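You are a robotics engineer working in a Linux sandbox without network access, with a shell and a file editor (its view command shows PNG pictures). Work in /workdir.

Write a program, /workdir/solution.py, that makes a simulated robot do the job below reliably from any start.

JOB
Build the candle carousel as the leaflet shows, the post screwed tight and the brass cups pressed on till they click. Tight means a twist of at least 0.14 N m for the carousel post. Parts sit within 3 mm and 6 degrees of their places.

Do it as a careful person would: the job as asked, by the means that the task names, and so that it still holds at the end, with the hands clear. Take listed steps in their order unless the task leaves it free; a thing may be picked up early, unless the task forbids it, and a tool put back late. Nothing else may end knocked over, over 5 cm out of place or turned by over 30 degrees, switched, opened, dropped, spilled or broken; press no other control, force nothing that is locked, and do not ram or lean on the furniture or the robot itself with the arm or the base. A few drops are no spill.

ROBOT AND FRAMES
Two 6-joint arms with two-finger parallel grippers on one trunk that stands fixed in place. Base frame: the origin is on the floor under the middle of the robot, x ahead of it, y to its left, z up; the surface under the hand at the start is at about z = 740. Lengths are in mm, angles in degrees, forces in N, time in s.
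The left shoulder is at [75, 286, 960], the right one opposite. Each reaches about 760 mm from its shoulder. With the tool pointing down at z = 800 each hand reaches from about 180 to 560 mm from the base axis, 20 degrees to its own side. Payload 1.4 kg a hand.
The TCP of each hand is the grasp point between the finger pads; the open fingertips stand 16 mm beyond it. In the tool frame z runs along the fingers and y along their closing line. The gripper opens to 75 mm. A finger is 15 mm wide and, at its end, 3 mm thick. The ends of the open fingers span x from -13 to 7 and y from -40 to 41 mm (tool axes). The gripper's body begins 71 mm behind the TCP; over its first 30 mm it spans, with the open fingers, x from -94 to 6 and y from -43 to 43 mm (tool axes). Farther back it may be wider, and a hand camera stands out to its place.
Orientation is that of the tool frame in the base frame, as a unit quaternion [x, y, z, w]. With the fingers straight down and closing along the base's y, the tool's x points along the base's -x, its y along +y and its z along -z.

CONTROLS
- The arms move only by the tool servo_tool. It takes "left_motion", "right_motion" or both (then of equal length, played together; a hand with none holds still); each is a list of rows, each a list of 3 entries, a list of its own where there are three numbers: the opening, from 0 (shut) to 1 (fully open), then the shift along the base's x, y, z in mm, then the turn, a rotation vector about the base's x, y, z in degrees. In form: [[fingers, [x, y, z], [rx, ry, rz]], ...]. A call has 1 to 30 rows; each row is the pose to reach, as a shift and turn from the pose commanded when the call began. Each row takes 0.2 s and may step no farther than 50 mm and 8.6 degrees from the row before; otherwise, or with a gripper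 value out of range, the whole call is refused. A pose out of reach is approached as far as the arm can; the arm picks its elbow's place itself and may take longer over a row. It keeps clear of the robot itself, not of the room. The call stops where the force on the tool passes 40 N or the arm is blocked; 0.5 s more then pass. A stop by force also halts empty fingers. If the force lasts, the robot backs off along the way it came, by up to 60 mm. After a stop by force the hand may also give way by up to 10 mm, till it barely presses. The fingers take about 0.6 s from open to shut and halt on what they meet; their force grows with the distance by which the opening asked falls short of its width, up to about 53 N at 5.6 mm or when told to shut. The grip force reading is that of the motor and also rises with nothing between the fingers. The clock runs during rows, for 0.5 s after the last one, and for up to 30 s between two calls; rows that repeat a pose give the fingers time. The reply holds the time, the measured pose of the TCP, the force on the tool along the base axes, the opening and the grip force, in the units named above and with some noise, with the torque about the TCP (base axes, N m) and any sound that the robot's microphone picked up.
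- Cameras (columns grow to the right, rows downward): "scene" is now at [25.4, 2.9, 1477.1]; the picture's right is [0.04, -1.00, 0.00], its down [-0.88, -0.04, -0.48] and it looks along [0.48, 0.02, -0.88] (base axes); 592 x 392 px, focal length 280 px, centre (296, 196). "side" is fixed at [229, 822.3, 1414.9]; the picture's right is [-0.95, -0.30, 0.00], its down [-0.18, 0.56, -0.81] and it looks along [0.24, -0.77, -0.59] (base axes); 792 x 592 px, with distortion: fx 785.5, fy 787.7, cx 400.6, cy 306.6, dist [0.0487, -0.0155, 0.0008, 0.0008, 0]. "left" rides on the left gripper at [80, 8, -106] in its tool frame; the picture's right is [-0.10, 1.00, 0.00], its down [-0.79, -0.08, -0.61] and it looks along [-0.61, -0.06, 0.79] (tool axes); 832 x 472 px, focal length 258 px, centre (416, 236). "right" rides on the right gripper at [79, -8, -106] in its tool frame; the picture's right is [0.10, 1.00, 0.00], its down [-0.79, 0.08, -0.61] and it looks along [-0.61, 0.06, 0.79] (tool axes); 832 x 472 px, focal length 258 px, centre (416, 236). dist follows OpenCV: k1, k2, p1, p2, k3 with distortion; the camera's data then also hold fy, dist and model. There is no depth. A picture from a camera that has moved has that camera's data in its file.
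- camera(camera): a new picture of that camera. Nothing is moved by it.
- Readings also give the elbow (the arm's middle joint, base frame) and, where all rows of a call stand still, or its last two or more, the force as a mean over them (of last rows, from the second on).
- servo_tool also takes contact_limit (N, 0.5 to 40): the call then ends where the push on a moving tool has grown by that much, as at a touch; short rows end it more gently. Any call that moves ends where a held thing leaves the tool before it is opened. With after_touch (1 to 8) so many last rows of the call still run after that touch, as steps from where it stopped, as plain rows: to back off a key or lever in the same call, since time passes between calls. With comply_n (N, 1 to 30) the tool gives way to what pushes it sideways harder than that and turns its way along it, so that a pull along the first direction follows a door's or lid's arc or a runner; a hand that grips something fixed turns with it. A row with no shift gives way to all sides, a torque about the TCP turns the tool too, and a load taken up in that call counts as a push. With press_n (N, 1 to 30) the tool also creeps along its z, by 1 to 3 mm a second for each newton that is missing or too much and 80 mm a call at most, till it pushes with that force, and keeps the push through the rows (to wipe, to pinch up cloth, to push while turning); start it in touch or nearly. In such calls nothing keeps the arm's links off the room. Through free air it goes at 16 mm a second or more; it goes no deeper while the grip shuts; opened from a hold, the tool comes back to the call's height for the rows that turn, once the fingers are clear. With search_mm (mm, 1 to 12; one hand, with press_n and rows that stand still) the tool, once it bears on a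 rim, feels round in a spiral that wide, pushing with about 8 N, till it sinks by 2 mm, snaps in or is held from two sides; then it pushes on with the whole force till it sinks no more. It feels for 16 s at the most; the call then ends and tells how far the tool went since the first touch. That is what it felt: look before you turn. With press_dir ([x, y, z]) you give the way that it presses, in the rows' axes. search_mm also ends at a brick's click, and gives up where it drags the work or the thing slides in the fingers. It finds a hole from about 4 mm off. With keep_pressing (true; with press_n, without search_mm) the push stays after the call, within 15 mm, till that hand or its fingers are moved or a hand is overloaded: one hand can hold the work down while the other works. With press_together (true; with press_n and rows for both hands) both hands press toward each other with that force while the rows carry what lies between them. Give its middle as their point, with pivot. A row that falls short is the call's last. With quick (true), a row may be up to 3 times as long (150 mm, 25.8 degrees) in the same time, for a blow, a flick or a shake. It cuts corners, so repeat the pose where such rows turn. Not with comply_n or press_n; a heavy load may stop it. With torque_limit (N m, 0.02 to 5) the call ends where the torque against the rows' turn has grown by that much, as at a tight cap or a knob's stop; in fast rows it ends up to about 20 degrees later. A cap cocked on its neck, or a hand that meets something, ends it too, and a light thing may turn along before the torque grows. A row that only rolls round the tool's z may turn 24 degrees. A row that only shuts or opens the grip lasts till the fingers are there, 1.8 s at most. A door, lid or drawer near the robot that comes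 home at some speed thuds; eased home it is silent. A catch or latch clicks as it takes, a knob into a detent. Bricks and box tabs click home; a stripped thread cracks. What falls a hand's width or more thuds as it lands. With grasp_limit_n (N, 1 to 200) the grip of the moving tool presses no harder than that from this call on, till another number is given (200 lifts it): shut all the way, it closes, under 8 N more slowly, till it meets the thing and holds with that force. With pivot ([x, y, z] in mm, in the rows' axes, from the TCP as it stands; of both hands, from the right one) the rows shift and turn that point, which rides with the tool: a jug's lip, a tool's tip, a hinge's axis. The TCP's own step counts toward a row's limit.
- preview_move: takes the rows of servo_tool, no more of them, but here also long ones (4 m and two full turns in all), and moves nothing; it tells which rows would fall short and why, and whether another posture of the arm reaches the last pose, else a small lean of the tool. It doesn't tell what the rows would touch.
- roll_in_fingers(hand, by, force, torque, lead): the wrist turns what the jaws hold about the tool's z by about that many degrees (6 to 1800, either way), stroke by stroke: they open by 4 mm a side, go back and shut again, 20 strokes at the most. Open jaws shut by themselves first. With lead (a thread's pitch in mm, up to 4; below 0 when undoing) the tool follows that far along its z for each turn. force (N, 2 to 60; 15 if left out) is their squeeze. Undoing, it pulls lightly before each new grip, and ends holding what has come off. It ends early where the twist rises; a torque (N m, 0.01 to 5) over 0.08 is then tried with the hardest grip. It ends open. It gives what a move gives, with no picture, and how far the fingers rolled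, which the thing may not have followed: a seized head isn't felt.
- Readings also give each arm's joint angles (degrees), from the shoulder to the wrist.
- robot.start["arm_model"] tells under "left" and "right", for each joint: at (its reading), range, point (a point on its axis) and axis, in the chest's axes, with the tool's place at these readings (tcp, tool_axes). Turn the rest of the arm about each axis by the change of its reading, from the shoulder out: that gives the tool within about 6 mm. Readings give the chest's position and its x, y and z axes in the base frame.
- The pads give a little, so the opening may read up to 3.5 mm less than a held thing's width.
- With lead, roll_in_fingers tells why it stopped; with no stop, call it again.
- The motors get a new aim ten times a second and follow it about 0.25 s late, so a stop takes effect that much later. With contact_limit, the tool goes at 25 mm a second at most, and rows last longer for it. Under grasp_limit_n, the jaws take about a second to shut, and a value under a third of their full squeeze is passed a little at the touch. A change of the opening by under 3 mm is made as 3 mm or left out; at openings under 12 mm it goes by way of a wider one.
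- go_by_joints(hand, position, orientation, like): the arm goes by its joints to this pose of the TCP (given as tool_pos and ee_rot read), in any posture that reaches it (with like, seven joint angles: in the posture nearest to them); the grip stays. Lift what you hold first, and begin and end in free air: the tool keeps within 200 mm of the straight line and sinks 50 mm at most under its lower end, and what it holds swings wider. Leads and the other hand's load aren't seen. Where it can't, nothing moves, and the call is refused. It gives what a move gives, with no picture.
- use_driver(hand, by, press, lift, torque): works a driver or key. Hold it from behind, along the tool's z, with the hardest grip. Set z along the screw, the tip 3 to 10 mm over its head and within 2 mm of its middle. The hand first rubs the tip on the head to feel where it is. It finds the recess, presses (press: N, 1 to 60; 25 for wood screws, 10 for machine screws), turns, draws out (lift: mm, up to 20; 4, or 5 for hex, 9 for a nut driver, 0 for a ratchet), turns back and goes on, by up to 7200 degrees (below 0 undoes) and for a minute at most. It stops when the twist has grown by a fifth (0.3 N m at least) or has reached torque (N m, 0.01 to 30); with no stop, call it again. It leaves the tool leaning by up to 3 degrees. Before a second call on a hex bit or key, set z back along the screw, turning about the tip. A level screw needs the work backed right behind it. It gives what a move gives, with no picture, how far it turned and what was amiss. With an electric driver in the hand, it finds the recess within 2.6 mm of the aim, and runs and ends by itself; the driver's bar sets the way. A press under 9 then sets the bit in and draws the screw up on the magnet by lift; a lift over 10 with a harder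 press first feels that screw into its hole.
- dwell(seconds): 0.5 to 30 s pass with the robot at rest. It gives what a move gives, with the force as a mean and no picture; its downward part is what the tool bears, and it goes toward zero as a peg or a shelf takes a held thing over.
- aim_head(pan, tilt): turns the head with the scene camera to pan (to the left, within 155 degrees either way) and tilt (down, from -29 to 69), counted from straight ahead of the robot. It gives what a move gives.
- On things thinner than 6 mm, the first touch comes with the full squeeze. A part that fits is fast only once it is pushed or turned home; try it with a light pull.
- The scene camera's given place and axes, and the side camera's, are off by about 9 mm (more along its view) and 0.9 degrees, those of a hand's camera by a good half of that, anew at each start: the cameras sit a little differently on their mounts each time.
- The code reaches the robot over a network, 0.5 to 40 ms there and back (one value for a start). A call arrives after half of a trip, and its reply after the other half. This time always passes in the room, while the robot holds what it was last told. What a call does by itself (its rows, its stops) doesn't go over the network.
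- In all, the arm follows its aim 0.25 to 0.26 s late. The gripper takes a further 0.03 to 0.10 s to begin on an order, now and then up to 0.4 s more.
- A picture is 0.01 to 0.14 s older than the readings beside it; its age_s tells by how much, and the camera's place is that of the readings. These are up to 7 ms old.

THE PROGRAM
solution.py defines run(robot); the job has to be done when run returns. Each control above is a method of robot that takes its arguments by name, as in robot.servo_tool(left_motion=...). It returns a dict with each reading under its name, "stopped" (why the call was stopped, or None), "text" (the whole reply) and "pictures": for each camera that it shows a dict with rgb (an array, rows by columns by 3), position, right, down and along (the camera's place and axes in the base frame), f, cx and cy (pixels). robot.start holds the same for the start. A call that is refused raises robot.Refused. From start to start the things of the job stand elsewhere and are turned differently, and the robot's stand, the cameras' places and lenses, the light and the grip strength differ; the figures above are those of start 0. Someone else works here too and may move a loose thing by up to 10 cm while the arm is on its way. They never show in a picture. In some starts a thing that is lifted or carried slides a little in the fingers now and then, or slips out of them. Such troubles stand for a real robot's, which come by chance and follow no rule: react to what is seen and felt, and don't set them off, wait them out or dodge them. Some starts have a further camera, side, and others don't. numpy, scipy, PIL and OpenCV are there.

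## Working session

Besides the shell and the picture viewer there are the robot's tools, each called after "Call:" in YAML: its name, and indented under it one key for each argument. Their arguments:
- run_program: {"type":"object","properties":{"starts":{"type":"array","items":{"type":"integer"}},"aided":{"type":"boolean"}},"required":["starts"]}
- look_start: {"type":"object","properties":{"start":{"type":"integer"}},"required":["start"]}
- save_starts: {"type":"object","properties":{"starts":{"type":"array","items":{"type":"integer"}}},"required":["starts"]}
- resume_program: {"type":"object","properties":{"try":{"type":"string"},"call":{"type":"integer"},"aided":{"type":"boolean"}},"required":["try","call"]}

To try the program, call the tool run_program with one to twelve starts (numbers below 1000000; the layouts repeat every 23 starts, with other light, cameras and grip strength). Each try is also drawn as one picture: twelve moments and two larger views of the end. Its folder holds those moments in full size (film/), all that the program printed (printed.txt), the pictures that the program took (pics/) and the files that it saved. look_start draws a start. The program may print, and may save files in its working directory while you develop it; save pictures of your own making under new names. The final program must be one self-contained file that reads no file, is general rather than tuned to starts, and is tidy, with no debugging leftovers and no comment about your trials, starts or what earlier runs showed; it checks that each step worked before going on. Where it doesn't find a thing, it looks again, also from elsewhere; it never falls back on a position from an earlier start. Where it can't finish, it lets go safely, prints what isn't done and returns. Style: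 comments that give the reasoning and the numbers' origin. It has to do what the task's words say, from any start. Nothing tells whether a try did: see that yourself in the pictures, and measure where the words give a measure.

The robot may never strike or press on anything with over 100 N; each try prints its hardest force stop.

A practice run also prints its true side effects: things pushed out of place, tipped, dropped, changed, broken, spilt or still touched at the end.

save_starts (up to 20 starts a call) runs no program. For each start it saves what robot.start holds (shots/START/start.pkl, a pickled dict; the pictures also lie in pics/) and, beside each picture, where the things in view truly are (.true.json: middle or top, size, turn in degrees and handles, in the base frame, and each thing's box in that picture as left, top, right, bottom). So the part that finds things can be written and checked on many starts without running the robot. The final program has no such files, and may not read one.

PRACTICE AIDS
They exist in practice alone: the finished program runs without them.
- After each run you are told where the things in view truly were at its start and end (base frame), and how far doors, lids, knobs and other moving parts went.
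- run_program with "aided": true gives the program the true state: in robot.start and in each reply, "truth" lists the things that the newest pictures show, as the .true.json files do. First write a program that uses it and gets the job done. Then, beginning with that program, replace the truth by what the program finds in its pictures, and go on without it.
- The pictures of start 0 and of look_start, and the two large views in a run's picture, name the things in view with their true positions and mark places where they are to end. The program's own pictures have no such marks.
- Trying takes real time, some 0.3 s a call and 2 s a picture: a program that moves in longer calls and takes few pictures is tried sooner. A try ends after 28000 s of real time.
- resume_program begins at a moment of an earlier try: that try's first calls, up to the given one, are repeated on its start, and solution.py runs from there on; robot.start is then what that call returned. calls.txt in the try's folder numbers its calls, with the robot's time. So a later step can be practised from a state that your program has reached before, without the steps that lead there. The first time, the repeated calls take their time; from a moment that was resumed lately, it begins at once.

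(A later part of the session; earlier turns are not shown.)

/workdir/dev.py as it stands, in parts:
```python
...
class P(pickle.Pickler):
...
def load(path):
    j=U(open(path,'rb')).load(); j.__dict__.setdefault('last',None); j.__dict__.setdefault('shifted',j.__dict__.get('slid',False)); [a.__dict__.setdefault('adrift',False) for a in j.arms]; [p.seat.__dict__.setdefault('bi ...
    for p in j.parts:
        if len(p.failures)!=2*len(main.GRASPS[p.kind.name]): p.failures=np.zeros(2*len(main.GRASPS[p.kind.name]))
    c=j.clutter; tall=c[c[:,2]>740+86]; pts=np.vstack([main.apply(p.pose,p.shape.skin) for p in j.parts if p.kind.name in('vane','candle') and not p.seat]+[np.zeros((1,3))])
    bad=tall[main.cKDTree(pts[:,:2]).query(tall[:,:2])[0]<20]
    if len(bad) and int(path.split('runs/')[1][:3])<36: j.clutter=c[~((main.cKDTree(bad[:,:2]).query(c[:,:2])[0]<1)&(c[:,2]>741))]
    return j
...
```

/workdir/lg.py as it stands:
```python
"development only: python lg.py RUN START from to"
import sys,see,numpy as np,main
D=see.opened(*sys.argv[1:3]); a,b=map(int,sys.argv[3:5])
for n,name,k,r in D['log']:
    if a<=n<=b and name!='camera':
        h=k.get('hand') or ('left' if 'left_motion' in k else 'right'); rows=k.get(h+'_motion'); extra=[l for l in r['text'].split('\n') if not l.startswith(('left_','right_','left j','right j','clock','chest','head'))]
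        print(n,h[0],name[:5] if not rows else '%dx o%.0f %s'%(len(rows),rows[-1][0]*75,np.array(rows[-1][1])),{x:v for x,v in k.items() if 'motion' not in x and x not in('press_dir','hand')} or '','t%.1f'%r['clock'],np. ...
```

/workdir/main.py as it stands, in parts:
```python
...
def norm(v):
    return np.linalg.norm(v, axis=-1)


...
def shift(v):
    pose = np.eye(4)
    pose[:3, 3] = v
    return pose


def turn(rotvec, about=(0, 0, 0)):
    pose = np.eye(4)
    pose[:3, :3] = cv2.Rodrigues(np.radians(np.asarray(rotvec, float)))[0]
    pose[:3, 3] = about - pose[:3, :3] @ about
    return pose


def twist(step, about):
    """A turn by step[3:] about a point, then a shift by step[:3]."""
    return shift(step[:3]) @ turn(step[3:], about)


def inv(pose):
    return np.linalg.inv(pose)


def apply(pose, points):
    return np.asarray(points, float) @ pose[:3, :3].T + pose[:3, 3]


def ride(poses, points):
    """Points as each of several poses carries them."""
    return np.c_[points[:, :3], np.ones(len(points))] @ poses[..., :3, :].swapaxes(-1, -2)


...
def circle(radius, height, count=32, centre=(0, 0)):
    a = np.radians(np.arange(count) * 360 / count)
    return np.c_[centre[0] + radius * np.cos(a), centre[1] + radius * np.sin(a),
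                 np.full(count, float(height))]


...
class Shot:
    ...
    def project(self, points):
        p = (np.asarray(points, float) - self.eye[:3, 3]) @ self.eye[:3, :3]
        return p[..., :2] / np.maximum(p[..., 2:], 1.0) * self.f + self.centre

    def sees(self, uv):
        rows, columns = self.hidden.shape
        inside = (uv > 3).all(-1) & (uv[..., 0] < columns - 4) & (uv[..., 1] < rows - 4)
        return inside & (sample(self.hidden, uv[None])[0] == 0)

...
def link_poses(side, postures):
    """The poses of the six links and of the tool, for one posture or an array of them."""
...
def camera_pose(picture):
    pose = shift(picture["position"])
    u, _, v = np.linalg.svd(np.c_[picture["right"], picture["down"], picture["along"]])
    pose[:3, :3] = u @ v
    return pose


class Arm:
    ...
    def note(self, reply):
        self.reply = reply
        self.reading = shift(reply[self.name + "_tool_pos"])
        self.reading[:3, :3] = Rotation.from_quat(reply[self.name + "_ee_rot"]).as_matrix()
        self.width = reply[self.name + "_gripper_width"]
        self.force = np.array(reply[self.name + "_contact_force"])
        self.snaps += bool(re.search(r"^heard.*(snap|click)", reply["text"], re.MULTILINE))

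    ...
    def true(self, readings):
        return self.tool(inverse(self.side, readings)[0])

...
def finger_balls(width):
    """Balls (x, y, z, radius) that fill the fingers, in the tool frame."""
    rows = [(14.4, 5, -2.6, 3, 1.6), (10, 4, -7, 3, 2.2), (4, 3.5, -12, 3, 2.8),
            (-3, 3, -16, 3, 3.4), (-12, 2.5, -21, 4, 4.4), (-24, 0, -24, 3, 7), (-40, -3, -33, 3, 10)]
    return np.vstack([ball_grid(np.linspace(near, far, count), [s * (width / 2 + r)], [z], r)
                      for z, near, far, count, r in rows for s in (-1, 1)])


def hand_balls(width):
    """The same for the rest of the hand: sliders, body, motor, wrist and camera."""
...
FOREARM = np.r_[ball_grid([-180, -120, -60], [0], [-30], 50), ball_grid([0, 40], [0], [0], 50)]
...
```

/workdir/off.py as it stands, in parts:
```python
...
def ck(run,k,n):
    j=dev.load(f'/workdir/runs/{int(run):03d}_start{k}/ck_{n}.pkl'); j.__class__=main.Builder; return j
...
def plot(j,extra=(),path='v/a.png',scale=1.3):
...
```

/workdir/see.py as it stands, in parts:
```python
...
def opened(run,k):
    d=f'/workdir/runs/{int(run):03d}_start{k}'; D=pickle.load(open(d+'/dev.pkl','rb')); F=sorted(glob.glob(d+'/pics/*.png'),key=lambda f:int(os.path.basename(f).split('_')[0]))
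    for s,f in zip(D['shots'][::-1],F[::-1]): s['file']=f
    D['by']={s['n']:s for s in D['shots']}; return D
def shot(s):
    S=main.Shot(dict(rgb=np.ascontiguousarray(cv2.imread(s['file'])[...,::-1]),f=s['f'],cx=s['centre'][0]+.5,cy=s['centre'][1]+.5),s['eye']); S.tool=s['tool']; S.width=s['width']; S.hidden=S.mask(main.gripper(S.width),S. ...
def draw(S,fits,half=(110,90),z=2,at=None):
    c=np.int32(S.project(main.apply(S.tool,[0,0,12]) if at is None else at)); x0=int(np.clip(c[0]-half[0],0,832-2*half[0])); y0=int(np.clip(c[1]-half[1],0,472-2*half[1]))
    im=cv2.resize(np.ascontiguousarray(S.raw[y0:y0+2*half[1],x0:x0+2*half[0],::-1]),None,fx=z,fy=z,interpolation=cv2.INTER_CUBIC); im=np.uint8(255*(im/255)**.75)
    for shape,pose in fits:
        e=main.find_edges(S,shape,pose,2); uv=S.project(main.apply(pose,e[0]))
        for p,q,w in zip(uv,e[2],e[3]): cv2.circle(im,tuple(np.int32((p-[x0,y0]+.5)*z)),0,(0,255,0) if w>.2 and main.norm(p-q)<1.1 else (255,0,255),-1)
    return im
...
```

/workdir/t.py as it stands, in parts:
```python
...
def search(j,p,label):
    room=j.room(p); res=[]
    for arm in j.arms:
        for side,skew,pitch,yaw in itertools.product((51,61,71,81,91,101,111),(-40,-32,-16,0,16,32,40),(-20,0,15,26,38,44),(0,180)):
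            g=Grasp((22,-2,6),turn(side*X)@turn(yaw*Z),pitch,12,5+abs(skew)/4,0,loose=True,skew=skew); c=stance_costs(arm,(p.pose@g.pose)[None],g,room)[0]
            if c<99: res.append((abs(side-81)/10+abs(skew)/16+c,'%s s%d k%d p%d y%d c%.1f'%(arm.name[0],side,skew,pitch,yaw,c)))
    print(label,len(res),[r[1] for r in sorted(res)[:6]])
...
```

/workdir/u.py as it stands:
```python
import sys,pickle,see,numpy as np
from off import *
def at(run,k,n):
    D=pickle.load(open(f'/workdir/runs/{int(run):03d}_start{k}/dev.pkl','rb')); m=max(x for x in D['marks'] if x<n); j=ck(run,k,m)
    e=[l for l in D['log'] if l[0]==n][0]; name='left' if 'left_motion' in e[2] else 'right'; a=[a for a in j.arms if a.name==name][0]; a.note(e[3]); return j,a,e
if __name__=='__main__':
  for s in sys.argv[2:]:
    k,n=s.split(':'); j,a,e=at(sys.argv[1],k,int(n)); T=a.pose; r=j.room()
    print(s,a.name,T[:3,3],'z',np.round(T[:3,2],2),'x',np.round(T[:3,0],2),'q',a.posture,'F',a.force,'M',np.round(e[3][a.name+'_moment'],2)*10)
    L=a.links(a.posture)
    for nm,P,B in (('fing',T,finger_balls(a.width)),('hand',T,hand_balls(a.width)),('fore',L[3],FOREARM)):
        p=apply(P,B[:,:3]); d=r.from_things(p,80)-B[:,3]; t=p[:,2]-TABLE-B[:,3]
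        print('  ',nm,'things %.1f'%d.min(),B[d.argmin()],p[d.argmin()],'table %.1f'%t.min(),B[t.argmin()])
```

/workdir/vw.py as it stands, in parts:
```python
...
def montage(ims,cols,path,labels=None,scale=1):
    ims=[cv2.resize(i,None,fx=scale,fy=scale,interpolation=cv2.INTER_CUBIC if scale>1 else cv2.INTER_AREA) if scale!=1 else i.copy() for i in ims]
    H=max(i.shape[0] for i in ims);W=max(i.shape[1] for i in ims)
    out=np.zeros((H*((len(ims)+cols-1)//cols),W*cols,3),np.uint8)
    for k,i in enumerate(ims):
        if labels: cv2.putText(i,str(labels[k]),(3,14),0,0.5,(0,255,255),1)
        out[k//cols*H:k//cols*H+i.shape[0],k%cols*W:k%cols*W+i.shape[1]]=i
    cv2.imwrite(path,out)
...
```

```bash
cd /workdir && cat > wk.py <<'E'
"development only: python wk.py RUN START: least clearance of hand and load from tall thin clutter, per call (rows replayed from the log)"
import sys,pickle,numpy as np
from off import *
run,k=sys.argv[1:3]; D=pickle.load(open(f'/workdir/runs/{int(run):03d}_start{k}/dev.pkl','rb')); marks=sorted(D['marks'])
j=ck(run,k,marks[0]); c=j.clutter; top=c[(c[:,2]>740+84)&(c[:,2]<740+92)]
near=cKDTree(c[:,:2]); thin=np.array([p for p in top if len(near.query_ball_point(p[:2],25))<420]); W=[]
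for p in thin:
    if all(norm(p[:2]-w)>20 for w in W): W.append(thin[norm(thin[:,:2]-p[:2])<20,:2].mean(0))
print('wicks',np.round(W)); P=np.array([[*w,z] for w in W for z in range(742,833,3)]); T=cKDTree(P)
last={}
for n,name,kw,r in D['log']:
    if name!='servo_tool': continue
    for a in j.arms:
        if a.name+'_motion' not in kw: continue
        rows=kw[a.name+'_motion']; a.note(r); end=a.reading
        G=lambda row,at: twist(np.r_[row[1],row[2]],at[:3,3])@at
        l=rows[-1]; start=shift(end[:3,3]-l[1]); start[:3,:3]=turn(-np.array(l[2]))[:3,:3]@end[:3,:3]
        tools=a.true(np.array([start]+[G(row,start) for row in rows])); B=np.vstack([finger_balls(a.width),hand_balls(a.width)])
        pts=ride(tools,B); d,i=T.query(pts); d-=B[:,3]
        if d.min()<float(sys.argv[3] if len(sys.argv)>3 else 14): u=np.unravel_index(d.argmin(),d.shape); print(n,a.name,'row',u[0],'/',len(rows),'%.1f'%d.min(),B[u[1]],P[i[u]],'w%.0f'%a.width)
E
python wk.py 44 44 16; python - <<'E'
from off import *
j=ck(44,44,663); plot(j)
E
```

```text
wicks [[ 410.  454.]
 [ 486.  455.]
 [ 562.  454.]
 [ 581.  708.]
 [ 755. -128.]
 [ 763. -108.]
 [ 764.  -88.]
 [ 766.  -64.]
 [ 768.  -44.]
 [ 768.  -20.]
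 [ 769.   12.]
 [ 769.   32.]
 [ 772.   52.]
 [ 775.   72.]
 [ 776.   92.]
 [ 777.  116.]
 [ 780.  136.]
 [ 780.  156.]
 [ 780.  180.]
 [ 781.  212.]
 [ 783.  232.]
 [ 784.  246.]
 [ 836. -152.]
 [ 836.  272.]]
746 left row 3 / 5 6.1 [-62.5  36.  -86.   16. ] [410.5 454.5 832. ] w19
747 left row 2 / 2 5.6 [-62.5  36.  -86.   16. ] [410.5 454.5 832. ] w19
749 left row 0 / 5 3.4 [-62.5  36.  -86.   16. ] [410.5 454.5 832. ] w19
750 left row 0 / 2 9.0 [-81.  36. -86.  16.] [410.5 454.5 832. ] w19
751 left row 0 / 2 11.0 [-81.  36. -86.  16.] [410.5 454.5 832. ] w9
752 left row 0 / 4 11.2 [-81.  36. -86.  16.] [410.5 454.5 826. ] w9
777 left row 5 / 5 10.6 [  88.    0. -114.   24.] [486.  454.9 832. ] w20
778 left row 2 / 2 8.5 [  88.    0. -114.   24.] [486.  454.9 832. ] w20
779 left row 0 / 2 7.1 [  88.    0. -114.   24.] [486.  454.9 832. ] w20
780 left row 0 / 2 9.4 [  88.    0. -114.   24.] [486.  454.9 832. ] w20
781 left row 0 / 2 11.8 [  88.    0. -114.   24.] [486.  454.9 832. ] w9
782 left row 0 / 3 6.9 [  88.    0. -114.   24.] [486.  454.9 832. ] w9
816 left row 2 / 4 5.7 [-25.5  36.  -86.   16. ] [410.5 454.5 832. ] w19
817 left row 0 / 2 14.3 [-25.5  36.  -86.   16. ] [410.5 454.5 820. ] w19
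821 left row 0 / 5 15.2 [-25.5  36.  -86.   16. ] [410.5 454.5 814. ] w19
```

View /workdir/v/a.png

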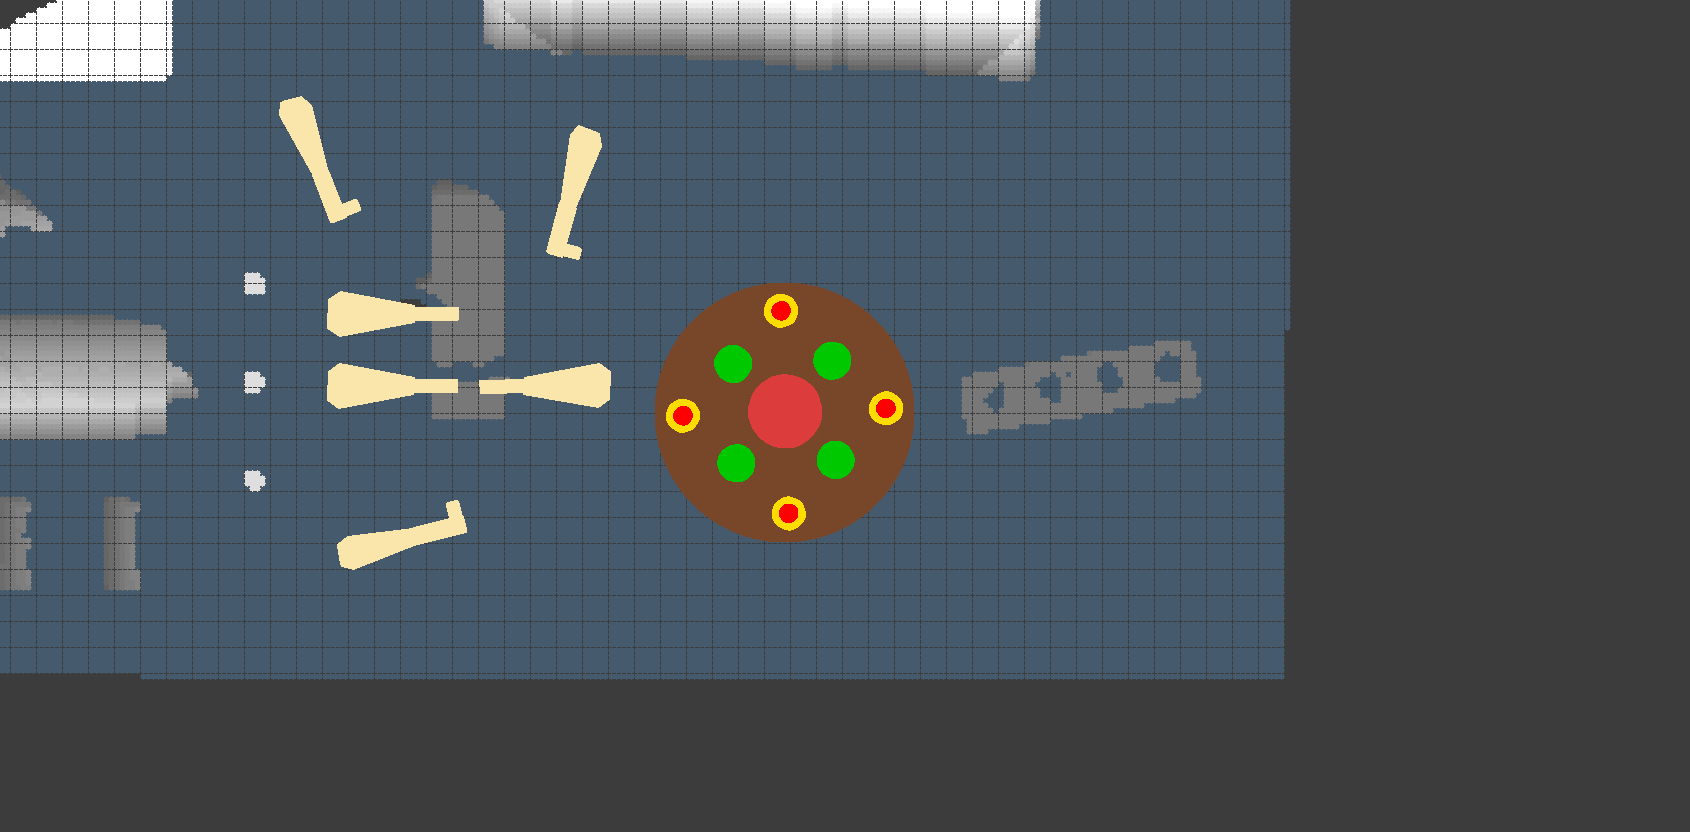

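```bash
cd /workdir && python lg.py 44 44 727 753 100 | cut -c1-170; python u.py 44 44:744 44:746 44:747 44:749 44:750 | grep -v fore; python - <<'E'
import see,cv2,numpy as np,main,vw
D=see.opened(44,44)
ims=[];lab=[]
for s in D['shots']:
    if s['n']<725 or s['n']>860: continue
    sh=see.shot(s); P=np.array([[410,454,760.]]); p=main.apply(main.inv(sh.eye),P)[0]
    if p[2]>30 and sh.sees(sh.project(P))[0] and main.norm(p)<330:
        ims.append(see.draw(sh,[],(100,80),1.5,P[0])); lab.append(str(s['n']))
print(lab)
vw.montage(ims[:12],4,'v/a.png',lab)
E
```

```text
728 l 29x o22 [ -77.   307.4 -143.8]  t1097.1 [385.5 316.1 838. ] F [-2.6 -0.7  0.5] Mz 0.01 w 23.0 stops so far: 1
730 l 2x o22 [ -1.9   1.5 -17.3]  t1098.1 [384.3 317.9 821.8] F [-0.1  0.8  1.6] Mz 0.0 w 23.0 stops so far: 1
731 l 5x o22 [ -7.6  -0.2 -47.6] {'contact_limit': 20} t1100.7 [376.5 318.1 773.8] F [ 1.9  0.5 -1. ] Mz 0.0 w 23.0 stops so far: 1
733 l 2x o22 [ 0.3 -2.  -0.2]  t1101.7 [376.  317.6 773.3] F [-1.1  0.6  0.3] Mz 0.02 w 23.0 stops so far: 1
734 l 5x o22 [ -0.2  -1.8 -13.5] {'contact_limit': 20} t1103.2 [375.7 315.4 759.1] F [0.1 0.1 0.8] Mz 0.0 w 23.0 stops so far: 1
735 l 2x o0 [0. 0. 0.] {'grasp_limit_n': 30} t1104.5 [375.3 315.1 759.2] F [-4.2 -0.3  0.2] Mz 0.03 w 11.3 stops so far: 1
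736 l 4x o0 [ 0.3 -0.1 30.2]  t1106.5 [377.  315.8 787.2] F [-2.4  0.3  0. ] Mz -0.02 w 11.3 stops so far: 1
737 l 28x o0 [-47.2 -23.3  -8.2]  t1112.7 [329.5 291.3 780.5] F [-0.1  0.1  1.6] Mz -0.04 w 11.0 stops so far: 1
739 l 6x o0 [18.8 24.9 -7.7]  t1114.5 [348.  315.9 773.4] F [ 0.8 -1.2 -1.7] Mz 0.05 w 11.0 stops so far: 1
740 l 6x o0 [  1.   -0.7 -18.1]  t1116.2 [349.6 316.9 759.9] F [-0.7  1.1  3.6] Mz 0.05 w 11.0 stops so far: 1
741 l 1x o0 [0.5 1.7 4.4]  t1117.0 [351.3 316.  760.8] F [-0.7  0.5 -0.9] Mz 0.02 w 11.0 stops so far: 1
742 l 2x o22 [0. 0. 0.] {'grasp_limit_n': 200} t1118.1 [351.4 316.9 760.7] F [-0.7 -0.6  1.2] Mz 0.0 w 22.1 stops so far: 1
743 l 11x o22 [-20.4 -28.   20.6]  t1120.8 [327.3 290.6 776.1] F [0.1 0.2 0. ] Mz -0.02 w 22.1 stops so far: 1
744 l 25x o20 [31.2 97.  52.1]  t1136.9 [360.9 387.6 832.2] F [ 0.3 -0.3  1. ] Mz 0.01 w 19.1 stops so far: 1
746 l 5x o20 [-12.  -31.9 -62.4]  t1138.4 [348.8 355.8 769.2] F [-0.2 -0.3  1.8] Mz 0.03 w 19.1 stops so far: 1
747 l 2x o20 [2.5 4.8 7.6] {'contact_limit': 20} t1139.4 [349.7 358.8 774.8] F [-0.2 -0.4 -0.7] Mz 0.02 w 19.1 stops so far: 1
749 l 5x o20 [ -1.7  -7.4 -11. ] {'contact_limit': 20} t1141.0 [350.  354.5 766.8] F [-0.9 -0.4  1. ] Mz -0.03 w 19.1 stops so far: 1
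750 l 2x o20 [-1.9 -2.4 -2.2]  t1141.9 [348.5 351.6 764.6] F [ 0.1  0.9 -0.1] Mz -0.03 w 19.1 stops so far: 1
751 l 2x o0 [0. 0. 0.] {'grasp_limit_n': 30} t1143.2 [348.7 350.6 765.1] F [0.1 1.  1.5] Mz -0.03 w 9.2 stops so far: 1
752 l 4x o0 [ 0.4 -0.3 30.1]  t1144.6 [346.6 349.6 791. ] F [-1.  -0.9 -1. ] Mz 0.02 w 9.2 stops so far: 1
753 l 18x o0 [ 139.9 -304.   192.5]  t1148.8 [486.6  45.2 987.8] F [-2.4  2.6 -1.5] Mz -0.07 w 9.2 stops so far: 1
44:744 left [363.2 382.  829.8] z [ 0.3 -0.6 -0.8] x [-0.9  0.  -0.4] q [-32.2  26.3 113.   42.6  49.5 -40.4] F [ 0.3 -0.3  1. ] M [0.  0.2 0.1]
   fing things 38.8 [-33.   19.6 -40.   10. ] [386.4 420.6 862.1] table 69.5 [ 5.  11.2 14.4  1.6]
   hand things 44.1 [-40.   26.6 -64.   11. ] [387.4 440.2 879.1] table 113.9 [ -3.   26.6 -64.   11. ]
44:746 left [352.2 350.5 767.8] z [ 0.2 -0.7 -0.7] x [-0.9  0.  -0.3] q [-29.6  36.  118.5  31.6  46.4 -39.9] F [-0.2 -0.3  1.8] M [-0.3  0.4  0.3]
   fing things 0.5 [  1.2 -11.2  14.4   1.6] [352.  332.6 763.9] table 7.4 [ 5.  11.2 14.4  1.6]
   hand things 1.5 [-81.  36. -86.  16.] [415.3 432.4 835.3] table 47.1 [ -3.   26.6 -64.   11. ]
44:747 left [353.1 353.5 773.5] z [ 0.2 -0.7 -0.7] x [-0.9  0.  -0.3] q [-30.   35.8 117.   34.2  46.5 -40.6] F [-0.2 -0.4 -0.7] M [0.5 0.1 0.2]
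   fing things 3.5 [  5.  -11.2  14.4   1.6] [349.2 335.7 768.4] table 13.1 [ 5.  11.2 14.4  1.6]
   hand things -0.1 [-62.5  36.  -86.   16. ] [399.6 435.9 833.8] table 52.6 [ -3.   26.6 -64.   11. ]
44:749 left [353.4 349.2 765.4] z [ 0.2 -0.7 -0.7] x [-0.9  0.  -0.3] q [-29.3  36.3 118.6  30.7  46.4 -39.6] F [-0.9 -0.4  1. ] M [ 0.4 -0.2 -0.3]
   fing things 0.4 [  5.  -11.2  14.4   1.6] [349.6 331.5 760.1] table 5.0 [ 5.  11.2 14.4  1.6]
   hand things 2.5 [-81.  36. -86.  16.] [416.5 430.8 833.2] table 44.8 [ -3.   26.6 -64.   11. ]
44:750 left [351.9 346.4 763.2] z [ 0.2 -0.7 -0.7] x [-0.9  0.  -0.3] q [-29.   36.3 119.5  29.7  46.4 -39.1] F [ 0.1  0.9 -0.1] M [ 0.3  0.2 -0.3]
   fing things 1.1 [ -1.5 -11.8  10.    2.2] [352.9 330.9 763.7] table 2.8 [ 5.  11.2 14.4  1.6]
   hand things 4.4 [-81.  36. -86.  16.] [415.1 428.  830.9] table 42.7 [ -3.   26.6 -64.   11. ]
['738', '745', '748', '808', '815', '818']
```

View /workdir/v/a.png

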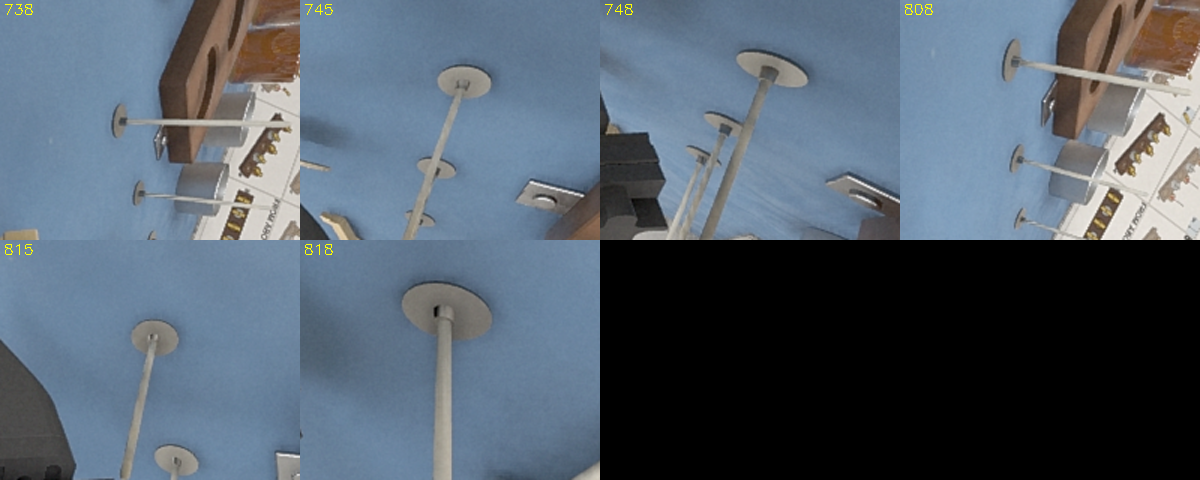

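```bash
cd /workdir && python lg.py 44 44 813 845 140 | cut -c1-220; python u.py 44 44:814 44:816 44:817 44:819 44:820 44:821 44:822 | grep -v fore; python - <<'E'
import see,cv2,numpy as np,main,vw
D=see.opened(44,44)
ims=[];lab=[]
for s in D['shots']:
    if s['n']<815: continue
    sh=see.shot(s); P=np.array([[410,454,760.]]); p=main.apply(main.inv(sh.eye),P)[0]
    if p[2]>30 and sh.sees(sh.project(P))[0] and main.norm(p)<530:
        ims.append(see.draw(sh,[],(130,100),1.5,P[0])); lab.append(str(s['n']))
print(lab)
vw.montage(ims[:6],3,'v/a.png',lab)
E
```

```text
813 l 7x o22 [-16.7 -13.4  13.4]  t1242.9 [298.8 324.  765.7] F [-0.1 -0.9 -0.5] Mz 0.0 w 22.3 stops so far: 1
814 l 22x o20 [40.1 75.4 62.4]  t1259.3 [338.4 399.1 831.3] F [0.6 1.2 0.2] Mz 0.0 w 19.3 stops so far: 1
816 l 4x o20 [-13.6 -24.2 -53.9]  t1260.7 [328.4 377.  779. ] F [-0.9  0.   1.3] Mz 0.04 w 19.3 the left forearm leant on something, up to 5 N | stops so far: 1
817 l 2x o20 [-2.8 -2.6 -4.4] {'contact_limit': 20} t1261.6 [323.8 372.8 772.1] F [-0.2  0.6  0.4] Mz 0.02 w 19.3 the left forearm leant on something, up to 4 N | stops so far: 1
819 l 2x o20 [1.5 0.1 0.4]  t1262.6 [323.7 372.9 771.6] F [-0.8 -0.7  1.5] Mz -0.01 w 19.3 stops so far: 1
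820 l 2x o20 [1.7 0.4 1. ]  t1263.5 [326.2 373.1 773. ] F [-3.1 -0.8  0.3] Mz -0.04 w 19.3 stops so far: 1
821 l 5x o20 [ -3.7  -7.6 -11.4] {'contact_limit': 20} t1265.0 [322.  366.9 761.7] F [ 0.3 -0.2 -0.1] Mz -0.02 w 19.3 stops so far: 1
822 l 2x o20 [ 0.  -1.3  0.1]  t1265.9 [322.3 365.1 761.9] F [-0.6  1.   0.8] Mz -0.06 w 19.3 stops so far: 1
823 l 2x o0 [0. 0. 0.] {'grasp_limit_n': 30} t1267.4 [322.  364.3 760.8] F [-1.2 -0.6  1.1] Mz 0.01 w 9.2 stops so far: 1
824 l 3x o0 [ 0.3 -0.2 30.1]  t1268.5 [320.8 363.8 787.7] F [ 0.7  0.2 -0.8] Mz -0.02 w 9.2 stops so far: 1
825 l 24x o0 [ 110.6 -340.   194.6]  t1274.0 [434.4  22.3 986.4] F [-0.9  1.6 -0.3] Mz 0.03 w 9.2 stops so far: 1
827 l 9x o0 [ 16.5 -14.  -22.9]  t1276.8 [459.1  -0.7 965.6] F [-5.4  5.4 -2.7] Mz -0.05 w 9.2 stops so far: 1
829 l 6x o0 [-15.9  18.3 -14. ]  t1278.8 [432.3  27.1 953.5] F [ 0.1 -1.8  3.6] Mz 0.02 w 9.2 stops so far: 1
831 l 6x o0 [ 6.4 -5.2 -0.3]  t1280.8 [438.8  22.7 954.3] F [ 1.7 -2.8  4.3] Mz 0.02 w 9.2 stops so far: 1
833 l 6x o0 [ 2.9 -2.7  0.4]  t1282.8 [442.8  18.7 948.8] F [ 4.4 -4.9  1.1] Mz 0.03 w 9.2 stops so far: 1
835 l 3x o0 [ 0.2 -0.3 -6. ]  t1284.2 [442.9  18.6 942.1] F [ 1.9 -1.4  1.2] Mz -0.02 w 9.2 stops so far: 1
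836 l 3x o0 [-9.2  7.7 -2.8]  t1285.3 [440.7  20.2 942.3] F [ 0.9 -0.5 -0.3] Mz -0.05 w 9.2 stops so far: 1
837 l 2x o20 [0. 0. 0.] {'grasp_limit_n': 200} t1286.4 [435.1  24.9 939.8] F [ 1.  -0.9  0.6] Mz -0.04 w 20.2 stops so far: 1
838 l 4x o20 [ 0.1  0.2 15. ]  t1287.7 [433.8  26.5 954.9] F [-5.5  4.7 -2.1] Mz -0.03 w 20.2 stops so far: 1
840 l 28x o22 [ 201.8  356.9 -113.1]  t1303.0 [635.1 383.6 841.8] F [-2.7 -1.   1.1] Mz 0.03 w 23.2 stops so far: 1
842 l 3x o22 [ -0.7   2.6 -16.5]  t1304.2 [634.5 383.7 822.9] F [ 7.5  0.5 -0.4] Mz -0.03 w 23.2 stops so far: 1
843 l 4x o22 [ -1.3  11.1 -43. ] {'contact_limit': 20} t1306.5 [634.3 397.3 786.7] F [-3.8 -0.2  0.1] Mz -0.01 w 23.2 stops so far: 1
845 l 2x o22 [-0.3 -2.1 -5. ]  t1307.4 [634.2 394.6 780.5] F [-5.1  0.1  1.7] Mz -0.04 w 23.2 stops so far: 1
44:814 left [342.1 396.2 832.4] z [-0.3 -0.5 -0.8] x [-0.9  0.4  0.2] q [-22.8  46.   84.3  77.5  73.9 -44.7] F [0.6 1.2 0.2] M [0.4 0.4 0. ]
   fing things 31.5 [-33.   19.6 -40.   10. ] [390.2 417.5 849.8] table 72.4 [-2.6 11.2 14.4  1.6]
   hand things 29.6 [-40.   26.6 -64.   11. ] [406.2 431.2 864.9] table 111.0 [-58.   26.6 -64.   11. ]
44:816 left [333.  374.4 780.6] z [-0.4 -0.5 -0.8] x [-0.8  0.5  0.1] q [-19.4  52.7  87.7  71.9  72.9 -50.4] F [-0.9  0.   1.3] M [0.4 0.3 0.4]
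   fing things 12.0 [  1.2 -11.2  14.4   1.6] [322.4 360.2 776.2] table 20.6 [-2.6 11.2 14.4  1.6]
   hand things 5.5 [-25.5  36.  -86.   16. ] [401.9 427.5 823. ] table 55.5 [-58.   26.6 -64.   11. ]
44:817 left [328.8 370.4 773.9] z [-0.4 -0.5 -0.8] x [-0.8  0.5  0.2] q [-18.9  54.4  87.6  72.3  72.8 -51.1] F [-0.2  0.6  0.4] M [ 0.1 -0.1  0.2]
   fing things 4.2 [ -2.6 -11.2  14.4   1.6] [320.9 354.3 769.4] table 13.8 [-2.6 11.2 14.4  1.6]
   hand things 10.7 [-25.5  36.  -86.   16. ] [399.6 422.8 813.6] table 46.3 [-58.   26.6 -64.   11. ]
44:819 left [328.7 370.5 773.4] z [-0.4 -0.5 -0.8] x [-0.8  0.5  0.2] q [-18.9  54.8  87.3  72.5  72.9 -51.1] F [-0.8 -0.7  1.5] M [ 0.3 -0.1 -0.1]
   fing things 3.8 [ -2.6 -11.2  14.4   1.6] [320.8 354.4 769. ] table 13.4 [-2.6 11.2 14.4  1.6]
   hand things 10.5 [-25.5  36.  -86.   16. ] [399.8 422.8 812.8] table 45.4 [-58.   26.6 -64.   11. ]
44:820 left [331.2 370.7 774.8] z [-0.4 -0.5 -0.8] x [-0.8  0.5  0.2] q [-18.8  55.   86.4  73.2  72.8 -51.1] F [-3.1 -0.8  0.3] M [ 0.2 -0.3 -0.4]
   fing things 5.6 [  1.2 -11.2  14.4   1.6] [320.1 356.6 771. ] table 14.8 [-2.6 11.2 14.4  1.6]
   hand things 9.7 [-25.5  36.  -86.   16. ] [402.3 423.1 814.1] table 46.8 [-58.   26.6 -64.   11. ]
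44:821 left [327.1 364.6 763.6] z [-0.5 -0.5 -0.8] x [-0.8  0.5  0.2] q [-18.1  55.9  88.1  70.8  72.3 -50.8] F [ 0.3 -0.2 -0.1] M [ 0.1  0.2 -0.2]
   fing things -1.2 [  4.  -11.9  10.    2.2] [315.4 353.6 764.1] table 3.6 [-2.6 11.2 14.4  1.6]
   hand things 16.5 [-25.5  36.  -86.   16. ] [398.5 416.9 802.3] table 35.1 [-58.   26.6 -64.   11. ]
44:822 left [327.4 362.8 763.8] z [-0.5 -0.5 -0.8] x [-0.8  0.5  0.2] q [-17.9  55.9  88.1  70.9  72.1 -50.7] F [-0.6  1.   0.8] M [-0.2  0.3 -0.6]
   fing things -0.0 [  4.  -11.9  10.    2.2] [315.7 351.9 764.3] table 3.8 [-2.6 11.2 14.4  1.6]
   hand things 17.7 [ -7.  36. -86.  16.] [383.5 425.  805.4] table 35.3 [-58.   26.6 -64.   11. ]
['815', '818', '902', '904', '912']
```

View /workdir/v/a.png

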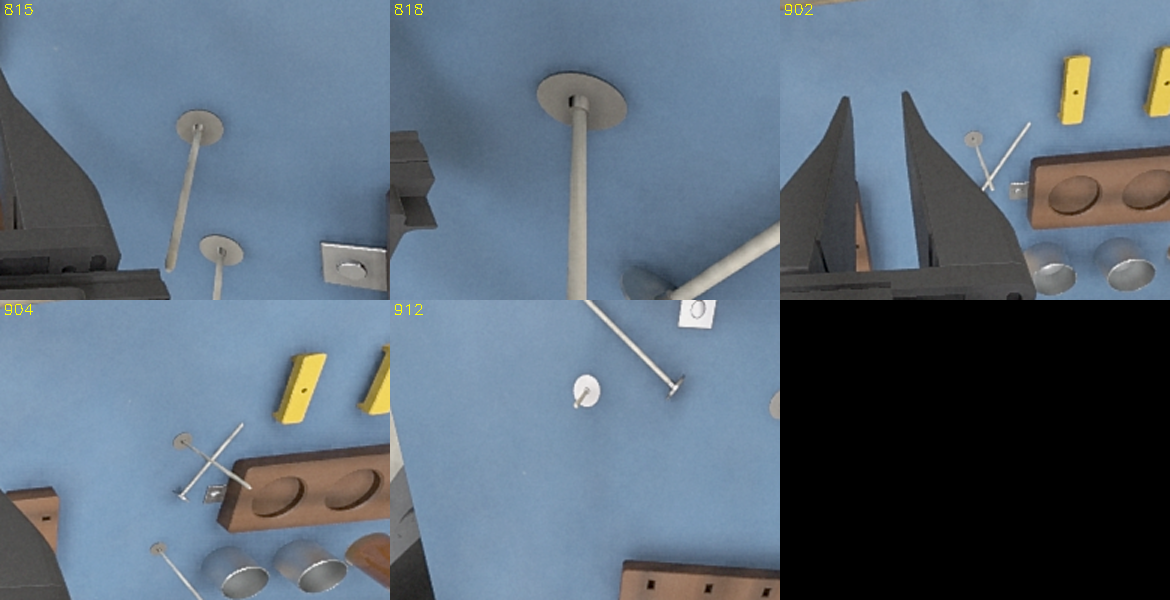

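```bash
cd /workdir && grep -l "leant" runs/*/calls.txt 2>/dev/null | head; python - <<'E'
import glob,pickle,re
for f in sorted(glob.glob('runs/0[34]*/dev.pkl')):
    D=pickle.load(open(f,'rb'))
    L=[(e[0],re.search(r'the \w+ \w+ \w* ?(leant|struck|hit|ramm)[^\n]*',e[3]['text'])) for e in D['log'] if 'text' in e[3]]
    L=[(n,m[0]) for n,m in L if m]
    if L: print(f,L[:6],len(L))
E
ls shots | head -30; ls shots/0 shots/0/pics; cat start0/pics/000_side.json
```

```text
runs/033_start7/dev.pkl [(1493, 'the right forearm leant on something, up to 4 N')] 1
runs/044_start44/dev.pkl [(807, 'the left forearm leant on something, up to 21 N'), (809, 'the left forearm leant on something, up to 18 N'), (816, 'the left forearm leant on something, up to 5 N'), (817, 'the left forearm leant on something, up to 4 N')] 4
0
1
10
11
12
13
14
15
16
17
18
19
2
20
21
22
3
4
5
6
7
8
9
shots/0:
pics
start.pkl

shots/0/pics:
000_left.json
000_left.png
000_left.true.json
000_right.json
000_right.png
000_right.true.json
000_scene.json
000_scene.png
000_scene.true.json
000_side.json
000_side.png
000_side.true.json
{"position": [229.0, 822.3, 1414.9], "right": [-0.954, -0.2998, 0.0], "down": [-0.1756, 0.5589, -0.8104], "along": [0.2429, -0.7732, -0.5858], "f": 785.5, "cx": 400.6, "cy": 306.6, "fy": 787.7, "dist": [0.0487, -0.0155, 0.0008, 0.0008, 0], "model": "radial", "age_s": 0.125}
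```

```bash
cd /workdir && python lg.py 44 44 804 812 140 | cut -c1-220; cat > wr.py <<'E'
import pickle,glob,json,cv2,numpy as np,vw,main,sys
from main import *
ims=[];lab=[]
for k in range(23):
    S=pickle.load(open(f'shots/{k}/start.pkl','rb'))
    if 'side' not in S['pictures']: continue
    p=S['pictures']['side']; eye=camera_pose(p); K=np.array([[p['f'],0,p['cx']],[0,p.get('fy',p['f']),p['cy']],[0,0,1]])
    def pr(P):
        c=apply(inv(eye),P); return cv2.projectPoints(c.reshape(-1,1,3),np.zeros(3),np.zeros(3),K,np.array(p.get('dist',[0]*5),float))[0][:,0],c[:,2]
    for name,side in (('left',1),('right',-1)):
        q=np.delete(S[name+'_joint angles'],2); L=link_poses(side,q); uv,d=pr(L[4][None,:3,3])
        if not(60<uv[0,0]<730 and 60<uv[0,1]<530): continue
        h=int(150*p['f']/d[0]); z=420/(2*h); im=cv2.warpAffine(p['rgb'][...,::-1].copy(),np.array([[z,0,z*(h-uv[0,0])],[0,z,z*(h-uv[0,1])]]),(420,420),flags=cv2.INTER_CUBIC); im=np.uint8(255*(im/255)**.6)
        f=lambda P:np.int32((pr(P)[0]-uv+h)*z)
        for pose,balls in ((L[3],FOREARM),(L[6],hand_balls(75)[-5:])):
            P=apply(pose,balls[:,:3])
            for c,r,dd in zip(f(P),balls[:,3],pr(P)[1]): cv2.circle(im,tuple(c),int(r*p['f']/dd*z),(0,255,0),1)
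        for a,col in zip(np.eye(3),((0,0,255),(0,255,255),(255,0,0))): cv2.line(im,*map(tuple,f(apply(L[3],[[74,0,0],[74,0,0]+100*a]))),col,1)
        ims.append(im); lab.append('%d %s %s'%(k,name,np.round(eye[:3,3])))
print(len(ims)); vw.montage(ims[int(sys.argv[1]):][:9],3,'v/a.png',lab[int(sys.argv[1]):])
E
python wr.py 0
```

```text
804 l 2x o22 [-1.2  0.9 -5.1]  t1225.9 [607.5 211.1 764.8] F [0.2 0.7 1.1] Mz 0.0 w 23.0 stops so far: 1
805 l 2x o0 [0. 0. 0.] {'grasp_limit_n': 30} t1227.8 [606.8 212.  763.2] F [-7.3  1.4  1.7] Mz 0.04 w 11.3 stops so far: 1
806 l 3x o0 [ 0.1  0.1 30. ]  t1228.9 [604.6 213.1 785.7] F [ 5.6 -2.  -1.4] Mz 0.01 w 11.3 stops so far: 1
807 l 28x o0 [-275.7   79.4  -11.2]  t1235.3 [361.6 271.6 797.3] F [-1.3  5.9  7.4] Mz 0.0 w 11.3 the left forearm leant on something, up to 21 N | stops so far: 1
809 l 5x o0 [-15.4  42.4 -22.4]  t1237.0 [324.3 329.7 764.5] F [-0.6 -2.6  4.3] Mz -0.14 w 11.3 the left forearm leant on something, up to 18 N | stops so far: 1
810 l 6x o0 [  0.6  -0.4 -10.8]  t1238.8 [324.2 332.8 759.6] F [-1.8  0.7  6.5] Mz -0.12 w 11.3 stops so far: 1
811 l 2x o0 [-0.7  3.6  6. ]  t1239.7 [323.7 333.3 760.4] F [ 1.4 -0.9  2. ] Mz 0.0 w 11.3 stops so far: 1
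812 l 2x o22 [0. 0. 0.] {'grasp_limit_n': 200} t1241.0 [322.8 333.1 758.7] F [ 0.8 -0.3  3.1] Mz 0.05 w 22.3 stops so far: 1
25
```

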